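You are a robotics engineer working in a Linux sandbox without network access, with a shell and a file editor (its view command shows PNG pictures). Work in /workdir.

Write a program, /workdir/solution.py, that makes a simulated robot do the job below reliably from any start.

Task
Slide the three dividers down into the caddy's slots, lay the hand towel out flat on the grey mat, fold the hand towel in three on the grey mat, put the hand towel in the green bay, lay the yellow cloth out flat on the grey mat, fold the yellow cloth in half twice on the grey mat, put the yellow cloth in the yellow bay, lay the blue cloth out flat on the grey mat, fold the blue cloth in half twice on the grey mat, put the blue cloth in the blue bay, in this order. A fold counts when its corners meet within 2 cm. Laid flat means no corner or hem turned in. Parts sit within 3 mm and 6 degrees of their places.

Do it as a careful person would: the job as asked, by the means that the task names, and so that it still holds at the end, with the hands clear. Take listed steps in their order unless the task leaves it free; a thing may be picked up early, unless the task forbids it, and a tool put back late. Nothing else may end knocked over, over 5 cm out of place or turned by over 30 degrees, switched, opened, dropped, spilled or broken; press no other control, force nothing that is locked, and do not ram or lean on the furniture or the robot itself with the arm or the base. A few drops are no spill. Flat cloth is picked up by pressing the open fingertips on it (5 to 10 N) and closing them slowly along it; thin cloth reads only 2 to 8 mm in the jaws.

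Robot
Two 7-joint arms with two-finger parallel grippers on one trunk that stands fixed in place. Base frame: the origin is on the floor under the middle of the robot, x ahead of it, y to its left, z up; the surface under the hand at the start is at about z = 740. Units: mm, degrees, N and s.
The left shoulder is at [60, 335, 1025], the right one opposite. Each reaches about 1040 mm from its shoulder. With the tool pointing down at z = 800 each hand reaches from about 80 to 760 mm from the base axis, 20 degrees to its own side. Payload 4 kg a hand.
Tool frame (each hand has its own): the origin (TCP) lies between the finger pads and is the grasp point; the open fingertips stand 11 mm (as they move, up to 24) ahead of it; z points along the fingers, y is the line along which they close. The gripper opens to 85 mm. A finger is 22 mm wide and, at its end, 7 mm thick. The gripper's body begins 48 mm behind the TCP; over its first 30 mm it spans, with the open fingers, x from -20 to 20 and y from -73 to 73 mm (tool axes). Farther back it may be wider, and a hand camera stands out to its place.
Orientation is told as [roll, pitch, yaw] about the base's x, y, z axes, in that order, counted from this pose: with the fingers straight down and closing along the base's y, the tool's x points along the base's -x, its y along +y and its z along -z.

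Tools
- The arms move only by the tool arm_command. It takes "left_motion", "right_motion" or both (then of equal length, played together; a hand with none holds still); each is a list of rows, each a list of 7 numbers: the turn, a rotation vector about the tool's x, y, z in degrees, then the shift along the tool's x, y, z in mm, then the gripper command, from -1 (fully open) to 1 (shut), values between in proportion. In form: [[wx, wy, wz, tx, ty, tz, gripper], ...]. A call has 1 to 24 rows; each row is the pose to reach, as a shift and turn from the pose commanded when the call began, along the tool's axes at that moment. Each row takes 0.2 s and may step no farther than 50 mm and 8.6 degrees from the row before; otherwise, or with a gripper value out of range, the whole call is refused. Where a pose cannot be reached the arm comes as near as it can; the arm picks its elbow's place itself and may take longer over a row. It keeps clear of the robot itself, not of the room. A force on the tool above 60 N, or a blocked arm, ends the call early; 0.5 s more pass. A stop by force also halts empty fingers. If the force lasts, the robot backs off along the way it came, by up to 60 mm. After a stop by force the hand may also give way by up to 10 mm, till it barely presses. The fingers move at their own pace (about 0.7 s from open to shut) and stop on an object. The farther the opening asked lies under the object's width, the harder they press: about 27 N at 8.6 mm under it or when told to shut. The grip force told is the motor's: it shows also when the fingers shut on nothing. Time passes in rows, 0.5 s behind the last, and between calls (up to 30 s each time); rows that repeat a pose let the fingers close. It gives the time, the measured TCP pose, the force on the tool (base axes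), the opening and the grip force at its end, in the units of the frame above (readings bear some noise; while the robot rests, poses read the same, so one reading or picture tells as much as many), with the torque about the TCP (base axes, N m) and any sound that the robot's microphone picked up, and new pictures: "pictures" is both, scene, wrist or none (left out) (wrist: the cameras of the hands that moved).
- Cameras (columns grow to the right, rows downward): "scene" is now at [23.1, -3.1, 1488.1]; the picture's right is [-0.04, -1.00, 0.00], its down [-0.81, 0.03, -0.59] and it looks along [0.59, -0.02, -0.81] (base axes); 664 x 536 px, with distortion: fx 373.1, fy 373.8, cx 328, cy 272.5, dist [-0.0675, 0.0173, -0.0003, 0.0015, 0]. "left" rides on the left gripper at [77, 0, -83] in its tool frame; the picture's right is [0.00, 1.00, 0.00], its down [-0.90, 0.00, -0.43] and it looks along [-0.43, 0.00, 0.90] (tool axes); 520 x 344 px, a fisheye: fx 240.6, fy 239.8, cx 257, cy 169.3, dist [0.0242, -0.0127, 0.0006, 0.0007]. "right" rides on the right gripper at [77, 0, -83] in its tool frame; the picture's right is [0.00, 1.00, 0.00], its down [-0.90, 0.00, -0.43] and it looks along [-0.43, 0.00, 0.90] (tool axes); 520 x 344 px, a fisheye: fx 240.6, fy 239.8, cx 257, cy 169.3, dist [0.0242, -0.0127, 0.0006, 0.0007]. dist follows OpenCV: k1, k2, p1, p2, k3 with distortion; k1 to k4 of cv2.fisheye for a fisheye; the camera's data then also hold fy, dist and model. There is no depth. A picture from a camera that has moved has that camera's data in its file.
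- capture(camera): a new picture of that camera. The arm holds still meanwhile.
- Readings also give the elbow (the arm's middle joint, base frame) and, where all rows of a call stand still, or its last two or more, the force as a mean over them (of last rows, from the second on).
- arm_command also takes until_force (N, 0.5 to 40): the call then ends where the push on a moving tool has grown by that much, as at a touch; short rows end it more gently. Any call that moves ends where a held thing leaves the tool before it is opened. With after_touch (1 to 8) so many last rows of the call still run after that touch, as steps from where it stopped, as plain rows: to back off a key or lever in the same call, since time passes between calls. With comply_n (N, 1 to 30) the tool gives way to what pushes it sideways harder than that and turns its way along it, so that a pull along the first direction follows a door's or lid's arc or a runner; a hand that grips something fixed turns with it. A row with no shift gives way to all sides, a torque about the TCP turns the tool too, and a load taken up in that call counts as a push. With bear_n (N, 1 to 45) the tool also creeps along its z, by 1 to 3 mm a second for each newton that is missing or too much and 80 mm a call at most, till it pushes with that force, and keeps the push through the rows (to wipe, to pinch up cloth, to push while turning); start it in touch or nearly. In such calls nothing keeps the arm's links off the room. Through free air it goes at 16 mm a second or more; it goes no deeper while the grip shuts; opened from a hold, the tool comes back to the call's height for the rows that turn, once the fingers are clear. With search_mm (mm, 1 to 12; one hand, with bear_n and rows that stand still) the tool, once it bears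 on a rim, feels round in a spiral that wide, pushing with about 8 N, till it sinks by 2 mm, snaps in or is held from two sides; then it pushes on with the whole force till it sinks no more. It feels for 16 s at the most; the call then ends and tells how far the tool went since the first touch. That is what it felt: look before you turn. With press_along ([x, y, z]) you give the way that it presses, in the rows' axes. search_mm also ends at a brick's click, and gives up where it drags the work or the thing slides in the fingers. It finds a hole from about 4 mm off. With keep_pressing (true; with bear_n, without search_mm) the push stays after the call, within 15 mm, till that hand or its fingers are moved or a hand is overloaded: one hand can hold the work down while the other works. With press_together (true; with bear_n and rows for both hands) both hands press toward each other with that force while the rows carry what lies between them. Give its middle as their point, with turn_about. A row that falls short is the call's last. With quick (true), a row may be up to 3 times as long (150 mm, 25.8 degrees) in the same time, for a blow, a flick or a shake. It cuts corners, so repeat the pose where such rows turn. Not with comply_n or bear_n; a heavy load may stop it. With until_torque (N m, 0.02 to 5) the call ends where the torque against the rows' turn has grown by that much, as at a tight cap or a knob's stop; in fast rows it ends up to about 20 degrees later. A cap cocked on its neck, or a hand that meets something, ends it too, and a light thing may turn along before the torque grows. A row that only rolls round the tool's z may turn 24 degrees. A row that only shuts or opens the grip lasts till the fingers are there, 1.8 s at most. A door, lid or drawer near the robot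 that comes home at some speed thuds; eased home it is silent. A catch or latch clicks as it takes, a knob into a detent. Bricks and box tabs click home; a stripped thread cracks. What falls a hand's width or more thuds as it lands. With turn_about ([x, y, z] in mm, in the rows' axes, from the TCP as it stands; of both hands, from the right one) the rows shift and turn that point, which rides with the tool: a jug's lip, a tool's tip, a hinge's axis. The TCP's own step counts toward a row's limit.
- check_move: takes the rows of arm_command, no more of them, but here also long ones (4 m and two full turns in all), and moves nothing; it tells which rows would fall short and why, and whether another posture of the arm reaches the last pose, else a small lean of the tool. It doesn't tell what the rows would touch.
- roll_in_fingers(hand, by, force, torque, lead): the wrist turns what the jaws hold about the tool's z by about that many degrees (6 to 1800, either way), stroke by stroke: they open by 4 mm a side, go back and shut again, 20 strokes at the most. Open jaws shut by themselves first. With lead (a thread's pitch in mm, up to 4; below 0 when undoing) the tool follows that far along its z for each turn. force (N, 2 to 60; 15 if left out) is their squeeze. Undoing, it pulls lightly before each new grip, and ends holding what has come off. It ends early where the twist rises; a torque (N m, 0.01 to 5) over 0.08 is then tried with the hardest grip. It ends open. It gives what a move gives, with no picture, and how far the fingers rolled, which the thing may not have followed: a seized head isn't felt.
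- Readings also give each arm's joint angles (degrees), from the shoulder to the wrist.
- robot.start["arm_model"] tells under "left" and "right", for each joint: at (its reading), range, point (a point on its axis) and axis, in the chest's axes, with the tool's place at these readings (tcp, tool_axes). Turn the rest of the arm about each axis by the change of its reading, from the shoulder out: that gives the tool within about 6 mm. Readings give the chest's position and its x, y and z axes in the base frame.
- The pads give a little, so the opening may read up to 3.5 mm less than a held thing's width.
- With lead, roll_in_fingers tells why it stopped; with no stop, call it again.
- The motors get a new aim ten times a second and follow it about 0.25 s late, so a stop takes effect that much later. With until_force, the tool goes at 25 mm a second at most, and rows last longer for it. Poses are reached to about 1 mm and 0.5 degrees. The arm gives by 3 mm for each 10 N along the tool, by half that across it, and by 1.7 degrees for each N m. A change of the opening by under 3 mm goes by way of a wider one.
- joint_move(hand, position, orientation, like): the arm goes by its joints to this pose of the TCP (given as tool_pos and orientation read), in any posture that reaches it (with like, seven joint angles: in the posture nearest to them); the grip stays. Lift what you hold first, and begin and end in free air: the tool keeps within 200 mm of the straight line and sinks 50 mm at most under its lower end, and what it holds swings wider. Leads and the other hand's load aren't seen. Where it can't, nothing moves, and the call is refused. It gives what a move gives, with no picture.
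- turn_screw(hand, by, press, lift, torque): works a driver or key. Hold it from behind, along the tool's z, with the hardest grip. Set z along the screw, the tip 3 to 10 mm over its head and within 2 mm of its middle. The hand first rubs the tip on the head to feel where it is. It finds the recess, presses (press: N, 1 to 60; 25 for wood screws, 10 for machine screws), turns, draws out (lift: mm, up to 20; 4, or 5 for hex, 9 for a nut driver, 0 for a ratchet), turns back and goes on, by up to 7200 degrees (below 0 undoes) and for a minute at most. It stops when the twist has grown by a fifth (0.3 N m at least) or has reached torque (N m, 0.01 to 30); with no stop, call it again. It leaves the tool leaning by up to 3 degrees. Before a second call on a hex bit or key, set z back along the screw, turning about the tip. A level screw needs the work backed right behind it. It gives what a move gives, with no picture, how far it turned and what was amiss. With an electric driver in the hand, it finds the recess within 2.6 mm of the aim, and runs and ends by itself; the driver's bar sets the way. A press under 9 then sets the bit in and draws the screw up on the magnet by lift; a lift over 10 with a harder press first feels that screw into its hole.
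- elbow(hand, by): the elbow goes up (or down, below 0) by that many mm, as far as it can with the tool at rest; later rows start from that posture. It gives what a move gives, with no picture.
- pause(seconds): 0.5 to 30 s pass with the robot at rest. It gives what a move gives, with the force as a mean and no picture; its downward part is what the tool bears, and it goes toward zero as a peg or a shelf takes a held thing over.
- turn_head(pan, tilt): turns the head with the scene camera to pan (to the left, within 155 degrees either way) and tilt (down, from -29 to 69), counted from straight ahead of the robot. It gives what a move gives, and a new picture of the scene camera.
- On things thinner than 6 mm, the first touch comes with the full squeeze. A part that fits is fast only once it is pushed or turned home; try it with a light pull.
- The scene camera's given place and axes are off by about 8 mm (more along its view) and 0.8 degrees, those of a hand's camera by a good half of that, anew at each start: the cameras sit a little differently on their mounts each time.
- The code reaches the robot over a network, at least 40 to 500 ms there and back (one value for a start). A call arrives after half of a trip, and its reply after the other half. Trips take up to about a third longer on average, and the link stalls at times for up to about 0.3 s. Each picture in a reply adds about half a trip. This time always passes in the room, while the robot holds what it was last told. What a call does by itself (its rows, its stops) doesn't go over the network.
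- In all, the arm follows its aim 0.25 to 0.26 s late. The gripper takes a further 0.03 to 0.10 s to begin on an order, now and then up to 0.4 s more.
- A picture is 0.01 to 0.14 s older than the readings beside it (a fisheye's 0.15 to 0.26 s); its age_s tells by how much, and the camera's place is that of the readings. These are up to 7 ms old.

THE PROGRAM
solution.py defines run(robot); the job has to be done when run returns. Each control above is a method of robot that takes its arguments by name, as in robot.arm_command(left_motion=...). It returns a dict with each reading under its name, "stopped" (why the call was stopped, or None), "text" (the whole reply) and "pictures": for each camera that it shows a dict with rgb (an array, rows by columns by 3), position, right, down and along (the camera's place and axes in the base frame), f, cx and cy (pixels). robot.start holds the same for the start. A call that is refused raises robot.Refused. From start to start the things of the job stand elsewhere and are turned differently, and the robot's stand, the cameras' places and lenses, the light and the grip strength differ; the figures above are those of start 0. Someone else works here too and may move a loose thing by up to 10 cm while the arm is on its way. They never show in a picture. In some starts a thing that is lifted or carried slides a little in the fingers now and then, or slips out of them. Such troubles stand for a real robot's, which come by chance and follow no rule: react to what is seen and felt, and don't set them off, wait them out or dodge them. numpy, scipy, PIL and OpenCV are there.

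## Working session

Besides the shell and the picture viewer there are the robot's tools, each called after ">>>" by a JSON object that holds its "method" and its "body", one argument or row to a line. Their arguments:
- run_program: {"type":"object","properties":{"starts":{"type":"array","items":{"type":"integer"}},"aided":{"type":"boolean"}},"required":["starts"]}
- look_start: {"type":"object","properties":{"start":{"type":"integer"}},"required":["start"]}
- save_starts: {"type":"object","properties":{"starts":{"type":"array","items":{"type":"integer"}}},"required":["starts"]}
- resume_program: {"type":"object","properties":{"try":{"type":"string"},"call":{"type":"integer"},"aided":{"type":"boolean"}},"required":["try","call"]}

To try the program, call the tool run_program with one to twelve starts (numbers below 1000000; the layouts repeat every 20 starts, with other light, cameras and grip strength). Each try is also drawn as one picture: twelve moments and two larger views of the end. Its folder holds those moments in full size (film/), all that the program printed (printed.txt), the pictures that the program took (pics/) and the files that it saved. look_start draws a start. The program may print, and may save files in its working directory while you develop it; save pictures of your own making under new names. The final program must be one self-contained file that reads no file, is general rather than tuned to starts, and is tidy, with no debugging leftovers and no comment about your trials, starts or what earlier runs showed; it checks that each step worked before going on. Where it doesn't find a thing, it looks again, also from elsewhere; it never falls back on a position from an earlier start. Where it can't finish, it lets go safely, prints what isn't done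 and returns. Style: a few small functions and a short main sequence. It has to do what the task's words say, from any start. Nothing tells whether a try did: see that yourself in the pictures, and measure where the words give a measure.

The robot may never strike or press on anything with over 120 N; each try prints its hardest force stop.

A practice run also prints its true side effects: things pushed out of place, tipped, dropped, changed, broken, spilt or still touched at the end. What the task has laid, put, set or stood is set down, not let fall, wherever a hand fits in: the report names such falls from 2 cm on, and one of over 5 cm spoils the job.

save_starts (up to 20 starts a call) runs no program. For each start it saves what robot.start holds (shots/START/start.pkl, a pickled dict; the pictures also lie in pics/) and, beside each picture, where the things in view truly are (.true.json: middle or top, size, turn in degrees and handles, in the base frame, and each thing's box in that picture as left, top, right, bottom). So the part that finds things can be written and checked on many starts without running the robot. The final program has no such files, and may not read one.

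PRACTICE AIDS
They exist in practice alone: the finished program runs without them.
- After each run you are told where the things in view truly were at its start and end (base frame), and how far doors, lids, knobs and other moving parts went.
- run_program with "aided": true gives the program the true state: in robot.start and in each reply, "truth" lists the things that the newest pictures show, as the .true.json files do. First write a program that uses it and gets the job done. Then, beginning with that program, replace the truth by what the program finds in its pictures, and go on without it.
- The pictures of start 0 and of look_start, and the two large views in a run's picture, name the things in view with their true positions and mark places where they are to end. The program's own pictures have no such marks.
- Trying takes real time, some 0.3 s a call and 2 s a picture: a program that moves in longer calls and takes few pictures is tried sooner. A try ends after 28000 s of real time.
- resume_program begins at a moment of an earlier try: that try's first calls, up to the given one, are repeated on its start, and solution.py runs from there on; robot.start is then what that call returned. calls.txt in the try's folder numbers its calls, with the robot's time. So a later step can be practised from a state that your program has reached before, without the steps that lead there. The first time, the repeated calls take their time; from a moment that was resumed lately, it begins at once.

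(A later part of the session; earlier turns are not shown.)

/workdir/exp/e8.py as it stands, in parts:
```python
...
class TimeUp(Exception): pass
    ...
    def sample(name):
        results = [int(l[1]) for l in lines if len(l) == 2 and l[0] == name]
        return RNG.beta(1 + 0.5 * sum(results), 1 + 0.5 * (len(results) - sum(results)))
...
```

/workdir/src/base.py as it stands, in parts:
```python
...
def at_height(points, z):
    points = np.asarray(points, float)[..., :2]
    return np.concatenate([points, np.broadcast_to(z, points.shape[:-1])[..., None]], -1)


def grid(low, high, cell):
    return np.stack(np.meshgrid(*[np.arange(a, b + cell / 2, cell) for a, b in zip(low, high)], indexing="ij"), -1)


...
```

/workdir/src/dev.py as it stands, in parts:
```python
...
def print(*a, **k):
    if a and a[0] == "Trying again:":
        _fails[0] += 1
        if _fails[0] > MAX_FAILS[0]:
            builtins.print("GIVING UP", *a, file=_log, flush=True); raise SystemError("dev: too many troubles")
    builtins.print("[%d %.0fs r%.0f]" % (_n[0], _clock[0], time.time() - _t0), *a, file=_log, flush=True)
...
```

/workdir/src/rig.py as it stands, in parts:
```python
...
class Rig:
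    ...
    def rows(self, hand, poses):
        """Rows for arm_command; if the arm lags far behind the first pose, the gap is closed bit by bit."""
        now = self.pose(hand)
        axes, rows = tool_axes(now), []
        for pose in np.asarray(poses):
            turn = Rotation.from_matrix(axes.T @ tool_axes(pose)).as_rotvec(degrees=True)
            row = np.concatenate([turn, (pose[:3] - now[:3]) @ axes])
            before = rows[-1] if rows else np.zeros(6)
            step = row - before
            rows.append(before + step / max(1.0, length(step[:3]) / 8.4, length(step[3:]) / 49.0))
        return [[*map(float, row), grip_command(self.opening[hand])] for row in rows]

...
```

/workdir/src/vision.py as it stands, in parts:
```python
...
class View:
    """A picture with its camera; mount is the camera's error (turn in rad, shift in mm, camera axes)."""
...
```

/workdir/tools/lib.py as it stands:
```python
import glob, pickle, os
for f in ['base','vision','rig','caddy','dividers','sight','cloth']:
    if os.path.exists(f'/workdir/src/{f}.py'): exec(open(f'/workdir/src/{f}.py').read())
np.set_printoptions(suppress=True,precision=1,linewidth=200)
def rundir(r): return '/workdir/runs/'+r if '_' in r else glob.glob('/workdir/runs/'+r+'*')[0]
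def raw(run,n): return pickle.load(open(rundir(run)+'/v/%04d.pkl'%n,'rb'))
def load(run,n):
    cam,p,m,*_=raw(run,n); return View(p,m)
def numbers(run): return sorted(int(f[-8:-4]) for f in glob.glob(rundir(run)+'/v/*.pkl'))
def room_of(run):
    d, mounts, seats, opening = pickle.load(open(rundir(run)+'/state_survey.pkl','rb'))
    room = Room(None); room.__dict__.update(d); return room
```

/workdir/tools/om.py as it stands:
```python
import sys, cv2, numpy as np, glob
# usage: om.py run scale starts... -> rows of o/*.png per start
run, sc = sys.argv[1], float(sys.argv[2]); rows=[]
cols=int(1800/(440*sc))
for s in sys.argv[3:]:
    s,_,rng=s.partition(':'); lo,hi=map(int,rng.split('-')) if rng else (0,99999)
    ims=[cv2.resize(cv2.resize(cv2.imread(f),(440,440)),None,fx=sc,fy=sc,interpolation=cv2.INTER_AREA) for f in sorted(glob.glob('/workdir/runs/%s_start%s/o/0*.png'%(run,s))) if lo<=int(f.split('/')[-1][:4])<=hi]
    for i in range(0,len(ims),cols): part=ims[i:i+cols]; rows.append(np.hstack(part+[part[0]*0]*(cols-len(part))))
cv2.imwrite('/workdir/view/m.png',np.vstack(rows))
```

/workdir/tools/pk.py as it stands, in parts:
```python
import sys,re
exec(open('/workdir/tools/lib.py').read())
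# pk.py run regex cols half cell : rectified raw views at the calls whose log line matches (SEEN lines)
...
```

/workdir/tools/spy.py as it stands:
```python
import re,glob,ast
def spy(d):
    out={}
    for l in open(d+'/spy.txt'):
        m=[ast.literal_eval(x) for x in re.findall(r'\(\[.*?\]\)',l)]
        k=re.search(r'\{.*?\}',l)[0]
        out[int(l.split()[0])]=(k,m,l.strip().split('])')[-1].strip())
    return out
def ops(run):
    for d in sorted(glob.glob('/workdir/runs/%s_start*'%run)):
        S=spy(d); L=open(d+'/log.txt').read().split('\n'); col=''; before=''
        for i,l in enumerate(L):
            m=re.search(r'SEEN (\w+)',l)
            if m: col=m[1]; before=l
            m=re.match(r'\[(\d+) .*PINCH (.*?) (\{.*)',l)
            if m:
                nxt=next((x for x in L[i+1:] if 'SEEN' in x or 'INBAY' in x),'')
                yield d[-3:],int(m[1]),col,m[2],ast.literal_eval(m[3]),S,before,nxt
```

View /workdir/view/m.png

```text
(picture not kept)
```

```bash
cd /workdir; grep -h "STOP\|TEXT\|ROUTE\|CLASH" runs/020_start516/log.txt | cut -c1-260 | head -30; ls runs/020_start516 runs/020_start516/film | head -40
```

```text
[61 190s r371] STOP stopped in row 3 (left hand): the held thing left the tool; the commanded pose is now the measured one
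[238 678s r1555] CLASH -2 {'right': ([400.0, 224.0, 769.0, 4.0, -2.0, 103.0], [413.0, 144.0, 1060.0, 0.0, -10.0, 96.0]), 'left': ([386.0, 380.0, 776.0, 4.0, 0.0, 118.0], [398.0, 293.0, 1060.0, 1.0, 4.0, 96.0])}
[239 682s r1569] CLASH -4 {'right': ([412.0, 145.0, 1060.0, -0.0, -10.0, 95.0], [420.0, 72.0, 1060.0, 0.0, 0.0, 96.0]), 'left': ([398.0, 291.0, 1061.0, 1.0, 4.0, 96.0], [390.0, 368.0, 1060.0, 1.0, -0.0, 96.0])}
[296 844s r1891] STOP stopped in row 10 (right hand): the held thing left the tool; the commanded pose is now the measured one
[298 852s r1923] CLASH -1 {'left': ([399.0, 214.0, 774.0, 0.0, -12.0, -83.0], [438.0, 211.0, 777.0, -29.0, -14.0, -83.0]), 'right': ([410.0, 128.0, 770.0, 0.0, -13.0, 97.0], [449.0, 118.0, 777.0, 29.0, -14.0, 97.0])}
[434 1230s r2713] STOP stopped in row 18 (left hand): the held thing left the tool; the commanded pose is now the measured one
[472 1324s r2843] CLASH -5 {'right': ([487.0, 214.0, 772.0, 4.0, -16.0, 120.0], [434.0, 157.0, 1059.0, -1.0, -17.0, 115.0]), 'left': ([429.0, 335.0, 774.0, 4.0, -0.0, 128.0], [380.0, 279.0, 1060.0, 5.0, 4.0, 115.0])}
[474 1329s r2854] CLASH -4 {'right': ([437.0, 152.0, 1060.0, -0.0, -14.0, 115.0], [476.0, 130.0, 774.0, -45.0, -16.0, 180.0]), 'left': ([378.0, 286.0, 1060.0, 5.0, 3.0, 115.0], [335.0, 131.0, 775.0, -42.0, 11.0, 180.0])}
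[533 1492s r3091] STOP stopped in row 17 (left hand): the held thing left the tool; the commanded pose is now the measured one
[545 1521s r3126] CLASH 1 {'right': ([336.0, 148.0, 772.0, -4.0, 0.0, -131.0], [391.0, 124.0, 1060.0, 0.0, 12.0, -98.0]), 'left': ([363.0, 342.0, 772.0, 4.0, -0.0, 66.0], [419.0, 316.0, 1060.0, 0.0, 12.0, 82.0])}
[547 1528s r3141] CLASH 1 {'right': ([386.0, 90.0, 1061.0, 0.0, 4.0, -98.0], [536.0, 130.0, 774.0, 45.0, 0.0, 0.0]), 'left': ([422.0, 350.0, 1060.0, 0.0, 4.0, 82.0], [284.0, 130.0, 774.0, -45.0, 0.0, 180.0])}
[553 1546s r3174] ROUTE 23 [[396.0, 259.0, 1046.0, -0.0, 0.0, 180.0], [370.0, -215.0, 965.0, 0.0, 0.0, -30.0]] {'left': [513.0, 156.0, 827.0, 4.0, 8.0, 119.0], 'right': [420.0, 268.0, 826.0, -4.0, -15.0, -43.0]}
[555 1557s r3180] ROUTE 26 [[329.0, 560.0, 1020.0, 0.0, 0.0, 130.0], [380.0, -400.0, 1020.0, -0.0, 0.0, -110.0]] {'left': [513.0, 156.0, 827.0, 4.0, 8.0, 119.0], 'right': [420.0, 268.0, 826.0, -4.0, -15.0, -43.0]}
[560 1567s r3192] ROUTE 22 [[367.0, 254.0, 967.0, 0.0, 10.0, 105.0], [370.0, -215.0, 965.0, -0.0, -0.0, -30.0]] {'left': [512.0, 155.0, 827.0, 4.0, 9.0, 119.0], 'right': [418.0, 267.0, 826.0, -4.0, -16.0, -43.0]}
[562 1575s r3196] ROUTE 25 [[331.0, 559.0, 1020.0, -0.0, -0.0, 130.0], [380.0, -400.0, 1020.0, 0.0, 0.0, -110.0]] {'left': [512.0, 155.0, 827.0, 4.0, 9.0, 119.0], 'right': [418.0, 267.0, 826.0, -4.0, -16.0, -43.0]}
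[574 1606s r3229] CLASH -5 {'right': ([294.0, 141.0, 773.0, -4.0, 2.0, -160.0], [329.0, 144.0, 1060.0, 0.0, 6.0, -135.0]), 'left': ([512.0, 187.0, 772.0, 4.0, 3.0, 14.0], [481.0, 296.0, 1060.0, 0.0, 6.0, 45.0])}
[576 1611s r3246] CLASH 3 {'right': ([317.0, 133.0, 1060.0, -0.0, 4.0, -135.0], [522.0, 130.0, 774.0, 45.0, 0.0, -0.0]), 'left': ([491.0, 306.0, 1061.0, -0.0, 4.0, 45.0], [288.0, 130.0, 774.0, -45.0, 0.0, 180.0])}
[648 1806s r3516] STOP stopped in row 5 (left hand): the held thing left the tool; the commanded pose is now the measured one
[650 1815s r3537] CLASH -1 {'left': ([402.0, 214.0, 774.0, 1.0, -12.0, -84.0], [438.0, 216.0, 777.0, -29.0, -14.0, -83.0]), 'right': ([413.0, 129.0, 770.0, -1.0, -12.0, 96.0], [449.0, 123.0, 777.0, 29.0, -14.0, 97.0])}
[664 1859s r3589] CLASH -4 {'left': ([411.0, 209.0, 776.0, -22.0, -13.0, -84.0], [328.0, -204.0, 920.0, -27.0, -13.0, -93.0]), 'right': ([420.0, 116.0, 773.0, 22.0, -11.0, 96.0], [323.0, -299.0, 920.0, 27.0, -13.0, 87.0])}
[701 1965s r3758] CLASH -2 {'right': ([477.0, 269.0, 768.0, 4.0, 3.0, -101.0], [445.0, 166.0, 1060.0, 4.0, 12.0, -53.0]), 'left': ([395.0, 376.0, 776.0, 4.0, -0.0, -84.0], [369.0, 275.0, 1060.0, -12.0, -9.0, -53.0])}
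[718 2014s r3852] CLASH -5 {'right': ([326.0, 152.0, 775.0, 4.0, 0.0, -3.0], [356.0, 171.0, 1060.0, 1.0, -1.0, 34.0]), 'left': ([474.0, 163.0, 773.0, 4.0, 0.0, -162.0], [454.0, 269.0, 1060.0, 1.0, -1.0, -135.0])}
[750 2093s r3981] CLASH -4 {'right': ([450.0, 143.0, 1058.0, -1.0, -13.0, 121.0], [488.0, 131.0, 774.0, -45.0, -7.0, 180.0]), 'left': ([365.0, 294.0, 1060.0, 5.0, -2.0, 121.0], [324.0, 131.0, 774.0, -45.0, 3.0, 180.0])}
[793 2205s r4165] CLASH -2 {'left': ([522.0, 294.0, 773.0, 4.0, 1.0, 178.0], [474.0, 289.0, 1060.0, 0.0, -0.0, 225.0]), 'right': ([317.0, 298.0, 771.0, -4.0, 5.0, -2.0], [336.0, 151.0, 1060.0, 0.0, -0.0, 34.0])}
[797 2214s r4183] CLASH -4 {'left': ([487.0, 303.0, 1060.0, 0.0, -0.0, -135.0], [518.0, 128.0, 775.0, -41.0, 3.0, 180.0]), 'right': ([322.0, 137.0, 1060.0, 0.0, -1.0, 35.0], [292.0, 125.0, 773.0, 48.0, 2.0, -0.0])}
[810 2250s r4229] CLASH -4 {'right': ([284.0, 154.0, 773.0, -4.0, 7.0, -176.0], [334.0, 149.0, 1060.0, 0.0, 10.0, -135.0]), 'left': ([494.0, 171.0, 772.0, 4.0, 7.0, 5.0], [476.0, 291.0, 1060.0, 0.0, 10.0, 45.0])}
[812 2256s r4241] CLASH -4 {'right': ([326.0, 141.0, 1061.0, -0.0, 8.0, -135.0], [505.0, 124.0, 771.0, 53.0, -15.0, 0.0]), 'left': ([484.0, 297.0, 1060.0, 0.0, 8.0, 45.0], [299.0, 130.0, 777.0, -32.0, 5.0, 180.0])}
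[837 2348s r4465] CLASH -1 {'left': ([399.0, 212.0, 774.0, -0.0, -12.0, -83.0], [438.0, 211.0, 777.0, -29.0, -14.0, -83.0]), 'right': ([410.0, 126.0, 769.0, 0.0, -12.0, 98.0], [449.0, 118.0, 777.0, 29.0, -14.0, 97.0])}
[853 2402s r4572] CLASH -2 {'left': ([416.0, 214.0, 778.0, -22.0, -10.0, -86.0], [329.0, -201.0, 919.0, -27.0, -12.0, -93.0]), 'right': ([420.0, 115.0, 773.0, 22.0, -10.0, 94.0], [324.0, -302.0, 919.0, 27.0, -12.0, 87.0])}
[897 2530s r4861] CLASH -4 {'right': ([456.0, 170.0, 1059.0, 3.0, 16.0, -45.0], [342.0, 129.0, 773.0, -49.0, 3.0, -180.0]), 'left': ([362.0, 272.0, 1060.0, -13.0, -5.0, -45.0], [473.0, 133.0, 775.0, -38.0, -21.0, -180.0])}
runs/020_start516:
calls.txt
film
film.png
log.txt
o
pics
printed.txt
solution.py
spy.txt
state_survey.pkl
v

runs/020_start516/film:
00_0s.png
01_193s.png
02_439s.png
03_933s.png
04_1108s.png
05_1665s.png
06_1893s.png
07_2004s.png
08_2436s.png
09_2450s.png
10_2611s.png
11_2932s.png
```

```bash
cd /workdir; cat > /tmp/g3.py <<'E'
exec(open('/workdir/tools/lib.py').read())
run='020_start516'; ims=[]; last=None
for n in numbers(run):
    cam,p,m,*_=raw(run,n)
    if cam!='scene': continue
    v=View(p,m); pts=grid((300,-760),(800,-280),2.5); im=v.sample(v.rgb,at_height(pts,760))[::-1,::-1].copy()
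    d=0 if last is None else np.mean(np.abs(np.float32(im)-last)>25)
    print(n,round(d,2),end='; ')
    if d>0.06 or last is None: t=im.copy(); cv2.putText(t,str(n),(3,15),0,0.6,(255,0,0),2); ims.append(t)
    last=np.float32(im)
ims=ims[:27]; ims+=[ims[0]*0]*(-len(ims)%9)
cv2.imwrite('/workdir/view/m.png',np.vstack([np.hstack(ims[i:i+9]) for i in range(0,len(ims),9)])[...,::-1])
E
python3 /tmp/g3.py; cat runs/020_start516/printed.txt | tail -5
```

```text
3 0; 4 0.0; 32 0.01; 33 0.18; 54 0.01; 65 0.0; 86 0.0; 109 0.02; 188 0.03; 200 0.06; 214 0.4; 322 0.38; 324 0.63; 326 0.64; 328 0.14; 437 0.02; 537 0.02; 557 0.0; 564 0.01; 674 0.03; 676 0.61; 678 0.64; 680 0.14; 864 0.02; 866 0.62; 868 0.65; 870 0.14; 919 0.03; 931 0.03; 
```

View /workdir/view/m.png

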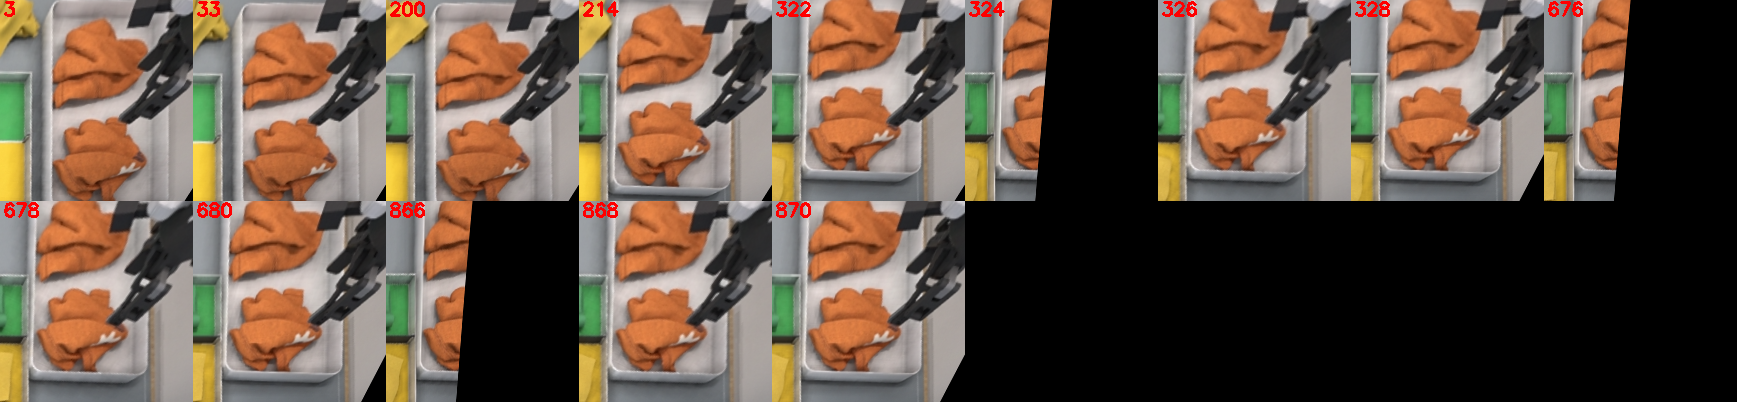

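```bash
cd /workdir; python3 tools/om.py 020 0.8 516:186-232; awk '$1>=186 && $1<=232' runs/020_start516/spy.txt | sed 's/arm_command//; s/_motion//g' | python3 -c "
import sys,re,ast
for l in sys.stdin:
    m=[ast.literal_eval(x) for x in re.findall(r'\(\[.*?\]\)',l)]
    print(l.split()[0],re.search(r'\{.*?\}',l)[0].replace(\"'\",'')[:36].ljust(30),' | '.join('%s %s f%s w%s'%(x[0],x[1],x[2],x[3]) for x in m[-1:]),l.split(']) ')[-1].strip()[:30])
"; grep "PINCH" runs/020_start516/log.txt | awk -F'[[ ]' '$2>186 && $2<232'
```

```text
187 {left: 12, right: 12}          [380.7, -400.7, 1017.8] [0.0, 0.1, -109.7] f[0.5, 0.5, -0.2] w84.8 None
189 {left: 12, right: 12}          [683.5, -301.5, 965.5] [0.1, 9.7, 179.9] f[0.1, -0.2, -0.2] w84.8 None
191 {left: 5, right: 5}            [726.8, -264.7, 827.9] [4.1, 0.2, -168.5] f[0.3, 0.1, 0.3] w44.2 None
192 {right: 2}                     [726.7, -263.2, 790.4] [4.0, -0.2, -168.0] f[-0.5, 0.2, 0.1] w44.2 None
193 {right: 6, until_force: 5}     [726.6, -262.7, 769.6] [4.0, -0.1, -168.0] f[-0.3, 0.3, 1.1] w44.2 stopped in row 6 (right hand):
194 {right: 4, bear_n: 10}         [727.4, -263.6, 766.4] [3.9, 0.4, -168.5] f[0.6, 0.2, 6.5] w44.3 None
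195 {right: 10, bear_n: 10}        [732.3, -281.1, 767.4] [4.0, 0.9, -167.9] f[-2.0, 2.4, 10.8] w0.6 None
196 {right: 3}                     [729.9, -285.5, 772.8] [4.1, 0.3, -168.1] f[0.5, -0.7, 0.1] w0.0 None
197 {right: 2}                     [729.9, -285.5, 772.8] [4.1, 0.3, -168.1] f[0.2, 0.0, -0.2] w45.4 None
198 {right: 2}                     [731.2, -286.7, 850.3] [4.1, 0.3, -168.1] f[0.9, 0.0, -0.4] w45.4 None
199 {left: 10, right: 10}          [380.9, -398.2, 1019.1] [-0.2, 0.0, -110.1] f[-1.0, -0.5, 0.2] w85.1 None
201 {left: 12, right: 12}          [675.5, -311.9, 967.9] [-0.1, 10.0, 179.8] f[0.9, -0.7, -0.1] w85.1 None
203 {left: 11, right: 11}          [737.3, -365.5, 827.3] [-4.1, 0.2, 115.7] f[0.3, 0.1, 0.4] w58.2 None
204 {right: 2}                     [738.4, -366.4, 801.8] [-3.2, 0.8, 115.5] f[-3.8, -2.4, 14.7] w64.5 None
205 {right: 8, until_force: 5}     [739.4, -363.5, 779.3] [-4.3, -0.5, 116.0] f[0.6, 0.1, 4.5] w66.4 stopped in row 5 (right hand):
206 {right: 4, bear_n: 10}         [739.4, -363.6, 774.6] [-4.3, -0.5, 116.0] f[-2.0, -1.6, 6.1] w67.9 None
207 {right: 13, bear_n: 10}        [764.5, -351.2, 770.5] [-4.3, -0.4, 115.8] f[-0.8, -1.5, 5.2] w69.9 None
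208 {right: 3}                     [763.8, -350.3, 785.3] [-4.2, -0.3, 115.7] f[-2.9, -2.2, 5.1] w47.7 None
209 {right: 22}                    [600.4, 65.2, 1098.8] [-7.3, 11.0, 156.2] f[-0.4, -0.4, 1.0] w0.0 None
210 {right: 21}                    [393.9, 373.8, 780.5] [-3.9, 24.2, 179.6] f[0.1, -0.1, -1.0] w0.0 None
211 {right: 2}                     [393.9, 373.7, 780.5] [-3.9, 24.7, 179.6] f[0.2, 0.7, 0.6] w45.2 None
212 {right: 2}                     [395.5, 373.3, 850.0] [-4.1, 24.4, 179.6] f[-0.4, 0.1, 0.6] w45.2 None
213 {left: 18, right: 18}          [375.9, -400.3, 1020.7] [-0.1, 0.2, -110.0] f[0.0, -0.3, -0.3] w85.4 None
215 {left: 12, right: 12}          [684.2, -299.0, 965.8] [0.4, 10.1, -180.0] f[-0.4, 0.6, 0.5] w85.4 None
216 {hand: right, by: 24.366996700223353 [683.9, -299.1, 966.1] [0.3, 10.2, -180.0] f[-0.4, 1.0, 0.1] w85.4 None
218 {left: 13, right: 13}          [739.5, -338.5, 826.4] [-3.8, 0.0, 101.9] f[0.1, -0.6, 0.3] w57.8 None
219 {hand: right, by: 28.71536773821572} [739.5, -337.8, 826.6] [-3.8, 0.0, 102.0] f[0.0, 0.2, 0.0] w58.4 None
220 {right: 2}                     [738.4, -337.7, 788.3] [-4.1, 0.0, 102.0] f[-0.3, 0.5, 0.1] w58.4 None
221 {right: 6, until_force: 5}     [737.5, -339.3, 768.2] [-4.0, 0.1, 101.5] f[-0.5, -0.7, 1.4] w58.4 stopped in row 6 (right hand):
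222 {right: 4, bear_n: 10}         [738.4, -339.4, 767.6] [-3.7, 0.3, 101.5] f[-2.8, 0.2, 7.6] w59.5 None
223 {right: 13, bear_n: 10}        [767.2, -334.6, 771.8] [-4.5, 0.0, 101.4] f[-2.9, -1.3, 9.2] w13.8 None
224 {right: 3}                     [766.0, -333.4, 777.4] [-4.2, -0.1, 101.4] f[-0.2, -0.2, 2.5] w11.0 None
225 {right: 23}                    [610.7, 66.6, 1100.4] [-10.4, 9.5, 149.0] f[-0.4, -0.5, -0.1] w3.8 None
226 {right: 23}                    [396.0, 376.4, 782.1] [-4.2, 25.1, 179.9] f[-0.3, -0.7, 5.4] w3.8 None
227 {right: 2}                     [396.4, 376.1, 781.8] [-4.3, 25.2, 179.9] f[0.1, 0.2, -0.2] w29.4 None
228 {right: 5}                     [395.9, 392.5, 838.5] [-4.4, 24.8, 179.9] f[1.8, 0.1, -0.3] w29.4 None
229 {left: 23, right: 23}          [369.9, -216.7, 965.9] [-0.1, -0.2, -29.7] f[0.4, 0.8, 0.6] w84.9 None
230 {hand: right, by: 11.747640369061173 [369.9, -216.3, 965.8] [-0.2, -0.2, -29.8] f[0.2, 0.7, 0.2] w84.9 None
232 {left: 17, right: 17}          [401.2, 12.8, 895.3] [1.8, -1.3, -147.1] f[-0.1, -0.1, -0.6] w58.0 None
[196 559s r1208] PINCH spread {'right': ([731.0, -286.0, 4.0, -168.0], 0.0)}
[208 588s r1331] PINCH spread {'right': ([765.0, -352.0, -4.0, -244.0], 47.7)}
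[224 631s r1451] PINCH spread {'right': ([768.0, -333.0, -4.0, -258.0], 11.0)}
```

View /workdir/view/m.png

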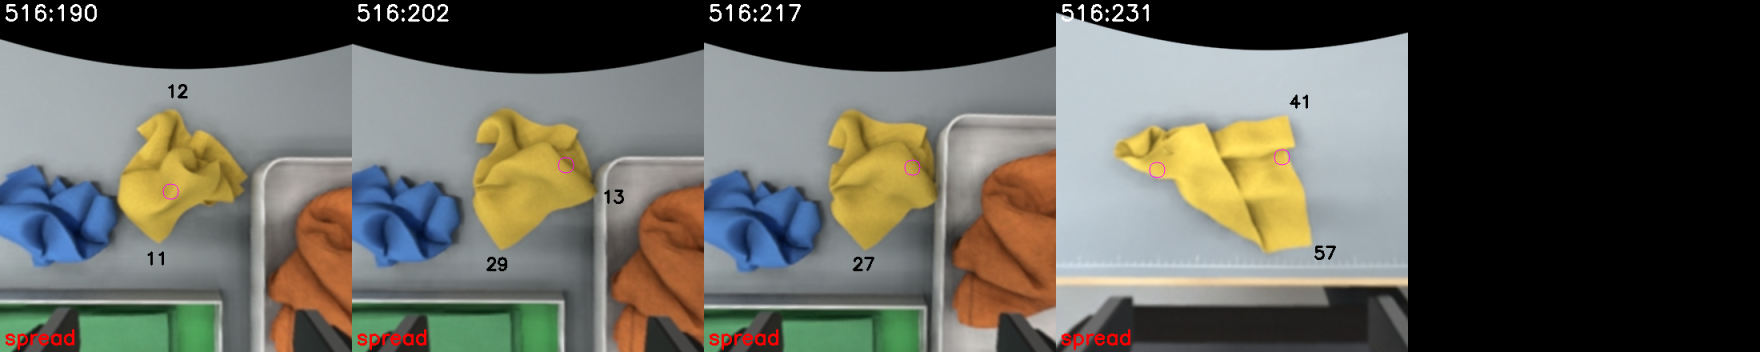

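```bash
cd /workdir; grep -n -i "bundle" exp/e2.py exp/e3.py exp/e4.py | head -12; sed -n '/def practice/,/^def dev/p' exp/e8.py | head -70; cat > /tmp/g4.py <<'E'
exec(open('/workdir/tools/spy.py').read())
import numpy as np, collections
F=[];W=[]
R=collections.defaultdict(list)
for run in ('018','019','020'):
  for s,n,col,tag,aims,S,before,nxt in ops(run):
    k=n
    while k>n-6 and not (k in S and 'until_force' in S[k][0]): k-=1
    if 'until_force' in S.get(k,('',))[0] and k-1 in S:
        f=max(np.linalg.norm(x[2]) for x in S[k-1][1]); w=max(x[3] for x in S[n][1])
        if f>3.5 or w>24: print('HARD',run,s,n,col,tag,round(f,1),w)
    m=re.search(r'\[([^\[]*)\] misfit (\S+) share (\S+) at \[(.*?)\]',before); m2=re.search(r'misfit (\S+) share (\S+)',nxt)
    if m and m2 and len(aims)==2 and 0.885<float(m[3])<0.94 and float(m[2])<14 and tag in('sp A','spread'):
        sides=np.array(m[1].split(),float); at=np.array(m[4].split(),float); c=np.mean([a[0][:2] for a in aims.values()],0)-at
        full=np.array([346,246] if col=='green' and sides[0]>sides[1] else [246,346] if col=='green' else [245,245])
        ex=sides.reshape(2,2).mean(0)-full
        shortaxis='y' if ex[0]<ex[1] else 'x'; side=('+y' if c[1]>0 else '-y') if abs(c[1])>abs(c[0]) else ('+x' if c[0]>0 else '-x')
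        R[col=='green',shortaxis,side].append('%d/%d'%(100*float(m2[2]),float(m2[1])))
for k,v in sorted(R.items()): print(k,' '.join(v))
E
python3 /tmp/g4.py
```

```text
exp/e2.py:34:                    o = look(room, colour, "bundle")
exp/e2.py:36:                    shift_bundle(room, o, 180 if colour == "green" else int(rng.choice([0, 90, 180])), np.array([420.0, 260.0]))
def practice(room, colour, outline, target):
    def route(aims):
        back, turn = centre(aims) - 25 * heading(outward), wrap(way - outward)
        keys = [(*target + ahead * heading(way), height, turn, 28) for ahead, height in path]
        return course(aims, [(*back, 0.7 * hang, 0, 10), (*back, depth + 35, 0, 10), *keys], way)
    spine = way = turn_to_bay(room, colour)[0]; hem, thickness = SPINES[colour]
    rear_left, rear_right, front_right, front_left = outline.figure(spine)
    along, depth = unit(front_left - front_right), length(front_left + front_right - rear_left - rear_right) / 2
    outward, hang, first = bearing(along) - 90, depth - hem + 4, 11 - depth / 2
    path = [(first, depth + 35)] * 3 + [(first + k * (depth - hem), 18 + (hang - 14) * (1 - k ** 1.4)) for k in (0, 0.3, 0.55, 0.8, 1)]
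    pinches = [at_edge(end, outward, hem, np.degrees(thickness / (hem + 8))) for end in (front_left - ASIDE * along, front_right + ASIDE * along)]
    cost, aims = plan(room, pinches, route, [HANDS[::-1] if spine else HANDS])
    if cost > 30:
        raise Trouble("the cloth lies awkwardly")
    pinch(room, aims, hem + 8, steepest=21)
    if min(map(room.rig.width, HANDS)) < thickness / 2 + 0.5:
        raise Trouble("not all layers are in the fingers")
    steps = route(aims)
    carry(room, steps[:-5], 130)
    lay(room, steps[-5:], 25, 34, until_force=10)
def sides_of(room, colour, outline):
    if colour == "green":
        return side_view(room, "left", outline.middle + (125, 0), 180)
    return side_view(room, "left", outline.middle + (-25, 60), -90, half=70)
_stow = stow; TILES = []
def stow(room, colour, outline):
    half = 160 if colour == "green" else 95
    TILES[:] = [flat(outline.view, outline.middle, room.mat + 6, half, 220), sides_of(room, colour, outline)]
    if colour != "green": SPINES[colour] = THIN[RNG.integers(len(THIN))]
    if colour != "green" and PRACTICE.get(colour, 0) < 1 and _clock[0] < CAP[0]:
        PRACTICE[colour] = PRACTICE.get(colour, 0) + 1
        tag = TAG[0] = "S %g %g" % SPINES[colour]
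        target = site(room, 90, 122, 150) + (0, 30)
        practice(room, colour, outline, target)
        outline = view_cloth(room, colour, box(target, 0, 125, 125))
        print("MOVED", colour, tag, "off", (outline.middle - target).round())
        after = [flat(outline.view, outline.middle, room.mat + 6, half, 220), sides_of(room, colour, outline)]
        label(np.vstack([np.hstack(TILES), np.hstack(after)]), tag); TILES[:] = after
        if not has_shape(outline, stages(colour)[-1]._replace(over=25, misfit=25, step=None)):
            raise Trouble("the stack came apart")
        SPINES[colour] = THIN[RNG.integers(len(THIN))]
    TAG[0] = "SR %g %g" % SPINES[colour]
    return _stow(room, colour, outline)
_is_stowed = is_stowed
def is_stowed(room, colour):
    tag, ok = TAG[0], _is_stowed(room, colour)
    print("STOWED" if ok else "NOT-STOWED", colour, tag)
    bay, half = placed(room.caddy, BAYS[colour][0]), 190 if colour == "green" else 110
    top = flat(BAY_VIEW[0], bay, room.mat + 8, half, 220)
    side = side_view(room, "right", bay + (0, -125), 90, 140) if colour == "green" else side_view(room, "right", bay + (-50, 0), 0, 140, half=70)
    label(np.vstack([np.hstack(TILES), np.hstack([top, side])]), tag + (" ok" if ok else " NO"))
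    if not ok and "fetch" not in PRACTICE and START % 2:
        PRACTICE["fetch"] = 1; TAG[0] = "-"
        return False
    return True
def tagged(name, tag):
    f = globals()[name]
    def g(*a, **k):
        if TAG[0] == "-" or tag == "fetch": TAG[0] = tag
        return f(*a, **k)
    globals()[name] = g
tagged("fold_in_half", "F1"); tagged("fold_again", "F2"); tagged("fold_in_three", "F3"); tagged("fetch", "fetch")

def dev(robot):
HARD 019 408 390 green spread 1.0 58.6
HARD 019 408 399 green spread 0.6 58.1
HARD 019 408 493 green spread 0.8 58.5
HARD 019 408 503 green spread 0.9 58.5
HARD 019 408 513 green spread 0.6 58.2
HARD 020 516 208 yellow spread 15.4 47.7
HARD 020 522 805 blue spread 4.2 5.9
(False, 'x', '+x') 95/8 98/8
(False, 'x', '+y') 97/9
(False, 'x', '-x') 99/4
(False, 'y', '+x') 82/9 92/13
(False, 'y', '+y') 83/3 82/5 96/9 81/5 81/4 81/4 82/14 82/9 82/10 82/11 82/7 81/6 81/4 82/3 80/6 91/17 83/3
(False, 'y', '-x') 97/8
(True, 'x', '+x') 97/6
(True, 'x', '-x') 82/8 99/6 83/7 83/9 83/6 83/8 83/8 82/8 83/7
(True, 'y', '+x') 99/4 99/5
(True, 'y', '-y') 97/5
```

```bash
cd /workdir; sed -n 20,45p exp/e2.py; sed -n '/^def dev/,$p' exp/e8.py; sed -n '/^def side_view/,/^def /p' exp/e8.py; cat tools/dry.py | head -60; cat /tmp/d6.py; cat build.sh
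```

```text
            o = look(room, colour, "spread"); style()
            if first:
                STYLE.update(opening=70, roll=0); first = False
                grab_heap(room, colour, o); continue
            flat = lies_flat(colour, o); flats += flat
            if flat and flats >= 2 and (colour != "green" or o.box(90)[1][0] > 300):
                style(STYLES[3:5])
                if colour == "green":
                    fold(room, o, 90, 115, HANDS); o = look(room, colour, "fold1")
                    fold(room, o, -90, 117, HANDS if START % 2 else ("left",))
                else:
                    fold(room, o, 180, 125, HANDS); o = look(room, colour, "fold1")
                    style(STYLES[3:5]); fold(room, o, 90, 125, ("left",))
                for k in range(2):
                    o = look(room, colour, "bundle")
                    style([("side", 25, 70, 4), ("side", 17, 50, 5), ("side", 32, 85, 3)])
                    shift_bundle(room, o, 180 if colour == "green" else int(rng.choice([0, 90, 180])), np.array([420.0, 260.0]))
                continue
            spread_step(room, colour, o, rng)
        except Trouble as t:
            print("trouble:", t); put_down(room)
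    draw(look(room, colour, "end"), "end")
def dev(robot):
    room = Room(Rig(robot)); room.survey(); save_state(room, "survey")
    try:
        for slot in SLOTS: fit_divider(room, slot)
    except Trouble as t:
        print("DIVIDERS FAILED", t)
    print("DIVIDERS DONE")
    order = [["yellow", "green", "blue"], ["blue", "yellow", "green"], ["green", "blue", "yellow"]][START % 3]
    try:
        for colour in order:
            TAG[0] = "-"
            try: put_away(room, colour)
            except Trouble as t: print("GAVE UP", colour, t)
    except TimeUp:
        print("time up")
    put_down(room, "blue"); let_go(room); room.rig.picture("scene")
def side_view(room, hand, point, yaw, height=110, size=220, half=85):
    rig = room.rig
    pose = rig.overlook(hand, at_height(point, room.mat), height, yaw, -15, 43)
    if strain(hand, pose) > 10 or room.intrusions(balls(hand, pose)[:9]).max() > 0:
        print("no side view", strain(hand, pose)); return np.zeros((size, size, 3), np.uint8)
    room.reach({hand: shifted(pose, dz=80)}, OPEN); rig.move({hand: pose}, 120, rest=1)
    view = rig.look(hand); u, v = view.project(at_height(point, room.mat + 8)).astype(int)
    return cv2.resize(cv2.getRectSubPix(view.rgb, (2 * half, 2 * half), (float(u), float(v))), (size, size), interpolation=cv2.INTER_CUBIC)[::-1, ::-1]

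_next_step = next_step
def next_step(colour, outline, due, history):
# kinematic dry run with predicted elbows and synthetic outlines: finds coding errors, awkward plans and arm clashes
import sys, os, pickle, glob, time, numpy as np
os.makedirs('/tmp/dry_start208', exist_ok=True); os.chdir('/tmp/dry_start208')
exec(open('/workdir/solution.py').read().replace('def run(', 'def run_('))
def raw(run, n): return pickle.load(open('/workdir/runs/%s/v/%04d.pkl'%(run,n),'rb'))
ST = pickle.load(open(glob.glob('/workdir/shots/*/start.pkl')[0],'rb'))
class Fake:
    Refused = KeyError
    def __init__(s):
        s.st = dict(ST); s.start = s.st; s.st['text']='clock'; s.worst = -99; s.low = 99
        s.arms = {h: Arm(ST['arm_model'][h], ST['chest position']) for h in HANDS}
    def pose(s, h): return np.array([*s.st[h+'_tool_pos'],*s.st[h+'_orientation']])
    def ik(s, h, pose, angles, n=3):
        a = s.arms[h]
        for _ in range(n):
            frames=[np.eye(3)]
            for turn in Rotation.from_rotvec(a.axes*(angles-a.zero)[:,None],degrees=True).as_matrix(): frames.append(frames[-1]@turn)
            points=np.einsum("nij,nj->ni",frames,a.links).cumsum(0); axes=np.einsum("nij,nj->ni",frames[:-1],a.axes)
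            rates=np.vstack([np.cross(axes,points[-1]-points[:-1]).T/300,axes.T])
            error=np.array([*(pose[:3]-points[-1])/300,*Rotation.from_matrix(tool_axes(pose)@(frames[-1]@a.tool).T).as_rotvec()])
            angles=angles+np.degrees(rates.T@np.linalg.solve(rates@rates.T+2e-3*np.eye(6),error)).clip(-12,12); angles=np.clip(angles,*a.stops)
        s.st[h+'_joint angles']=list(angles); s.st[h+'_elbow']=list(points[3]); s.st[h+'_tool_pos']=list(pose[:3]); s.st[h+'_orientation']=list(wrap(pose[3:]))
        if abs(angles[6])>172 or 300*length(error[:3])>12: print('DRY limit', h, pose.round(), angles.round(), round(300*length(error[:3])))
    def out(s, dt): s.st = dict(s.st, clock=s.st['clock']+dt, stopped=None); return s.st
    def joint_move(s, hand, position, orientation, like):
        s.ik(hand, np.array([*position,*orientation]), np.array(like), 30); return s.out(4)
    def arm_command(s, **k):
        hs=[h for h in HANDS if h+'_motion' in k]; p0={h:s.pose(h) for h in hs}; n=len(k[hs[0]+'_motion']); assert n<=24
        if k.get('until_force')==2: n=min(n,2)
        for i in range(n):
            for h in hs:
                r=np.array(k[h+'_motion'][i]); A=tool_axes(p0[h])
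                R=A@Rotation.from_rotvec(r[:3],degrees=True).as_matrix()@np.diag([-1,1,-1])
                s.ik(h,np.array([*(p0[h][:3]+A@r[3:6]),*Rotation.from_matrix(R).as_euler('xyz',degrees=True)]),np.array(s.st[h+'_joint angles']))
                s.st[h+'_width']=max(5.5,(1-r[6])*42.5)
            s.worst=max(s.worst,overlaps(*[balls(h,s.pose(h),np.array(s.st[h+'_elbow'])-limbs(h,s.pose(h))[1]) for h in HANDS]).max())
        return s.out(0.2*n+0.8)
    def elbow(s,hand,by):
        pose=s.pose(hand); like=[-SIDE[hand]*bearing(pose[:2]-SHOULDER[hand][:2])-10,35,-12,85,5,60,185-wind(hand,pose)]
        now=np.array(s.st[hand+'_joint angles']); d=length(np.array(s.st[hand+'_elbow'])-limbs(hand,pose)[1]); s.ik(hand,pose,np.array(like),30)
        good=np.array(s.st[hand+'_joint angles']); s.ik(hand,pose,good+(now-good)*min(55/d,1),10); return s.out(2)
    def pause(s,**k): return s.out(1)
    def turn_head(s,**k): return s.out(1)
fake=Fake(); room=load_state(Spy(fake),'/workdir/runs/010_start208/state_survey.pkl'); rig=room.rig
scene=raw('010_start208',3) if raw('010_start208',3)[0]=='scene' else None
nums=sorted(int(f[-8:-4]) for f in glob.glob('/workdir/runs/010_start208/v/*.pkl'))
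scene=next(raw('010_start208',n) for n in nums if raw('010_start208',n)[0]=='scene')
Rig.picture=lambda self,camera: scene[1]
room.map_mat(View(scene[1])); room.sure=True; room.sight_caddy=lambda hand: View(scene[1])
def shape(corners):
    corners=np.array(corners,float); pts=grid(corners.min(0)-30,corners.max(0)+30,1.0)
    m=cv2.fillPoly(np.zeros(pts.shape[:2],np.uint8),[np.int32((corners-pts[0,0])[:,::-1])],1)>0
    o=Outline(m,pts,np.full((*m.shape,3),100.)); o.view=View(scene[1]); LAST[0]=o; return o
def trial(name, f, *a):
    fake.worst=-99; t=time.time(); c=fake.st['clock']
    try: r=f(*a); r=None if r is None else (np.min(r,0).round(),np.max(r,0).round())
    except Trouble as e: r='TROUBLE %s'%e; put_down(room,'blue')
    builtins.print(name,r,'overlap',round(fake.worst),'robot s',round(fake.st['clock']-c),'cpu',round(time.time()-t,1))
names=['tcp','g+','g-','cam','body','conn','b2','b3','b4','wr','f1','f2','f3','f4','f5','elb','sh','u1','u2','u3']
def _c2(self, goals):
room.filled=list(SLOTS)
def seen(c):
    o=shape(c); hover(room,o.rim,30); return o
_p2=pinch
def pinch(room,aims,*a,**k):
    _p2(room,aims,*a,**k); builtins.print('     pinch',[(h[0],room.rig.pose(h)[[0,1,4,5]].round().tolist(),round(room.rig.last[h+'_joint angles'][6])) for h in aims])
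_g=Rig.grip
_l2=lay
def lay(room,steps,*a,**k):
    c=carry
    def cc(room,steps,*a,**k):
        r=c(room,steps,*a,**k); builtins.print('     end  ',[(h[0],room.rig.pose(h).round().tolist(),round(room.rig.last[h+'_joint angles'][6])) for h in steps[0]]); return r
    globals()['carry']=cc
    try: _l2(room,steps,*a,**k)
    finally: globals()['carry']=c
exec(open("/tmp/d7.py").read().split("for y in")[0])
for dx,turn in ((0,0),):
    room.caddy=np.array([442+dx,-165+dx,turn],float); room.map_mat(View(scene[1])); room.blocked[(TABLE[...,0]<575)&(TABLE[...,0]>255+dx)&(TABLE[...,1]>-60)&(TABLE[...,1]<500)]=False; room.blocked|=room.in_caddy(TABLE,3)
    builtins.print('caddy',room.caddy)
    trial('F1',fold_in_half,room,'blue',seen(box((405,235+dx),5,245,245)))
    trial('F2',fold_again,room,'blue',seen(box((405,190+dx),7,245,122)))
    for col in ('yellow','blue'): trial('stow '+col,stow,room,col,seen(box((405,175+dx),7,122,122)))
    if dx==0==turn:
        trial('F3',fold_in_three,room,'green',seen(box((405,290),2,246,346)))
        trial('stow towel',stow,room,'green',seen(box((405,205),2,250,110)))
        trial('smooth',smooth_corner,room,'blue',seen(box((405,235),5,245,245)))
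#!/bin/bash
# usage: build.sh experiment.py   (dev build)  |  build.sh (final build)
cd /workdir/src
parts=""; for f in base vision rig caddy dividers sight cloth main; do [ -f $f.py ] && parts="$parts $f.py"; done
if [ -n "$1" ]; then cat $parts dev.py ../exp/$1 > ../solution.py; else cat $parts > ../solution.py; fi
python3 -m py_compile ../solution.py && wc -l ../solution.py
```

```bash
cd /workdir; python3 - <<'E'
import cv2,glob,re,numpy as np
ims=[]
for d in sorted(glob.glob('/workdir/runs/019_start*')):
    for l in open(d+'/log.txt'):
        m=re.match(r'\[(\d+) .*(MOVED|STOWED) (yellow|blue)',l)
        if m:
            fs=[f for f in sorted(glob.glob(d+'/o/0*.png')) if int(f[-8:-4])>=int(m[1])]
            if fs: ims.append(cv2.imread(fs[0]))
print(len(ims)); ims=ims[:12]; ims+=[ims[0]*0]*(-len(ims)%4)
cv2.imwrite('/workdir/view/m.png',np.vstack([np.hstack(ims[i:i+4]) for i in range(0,len(ims),4)]))
E
```

```text
12
```

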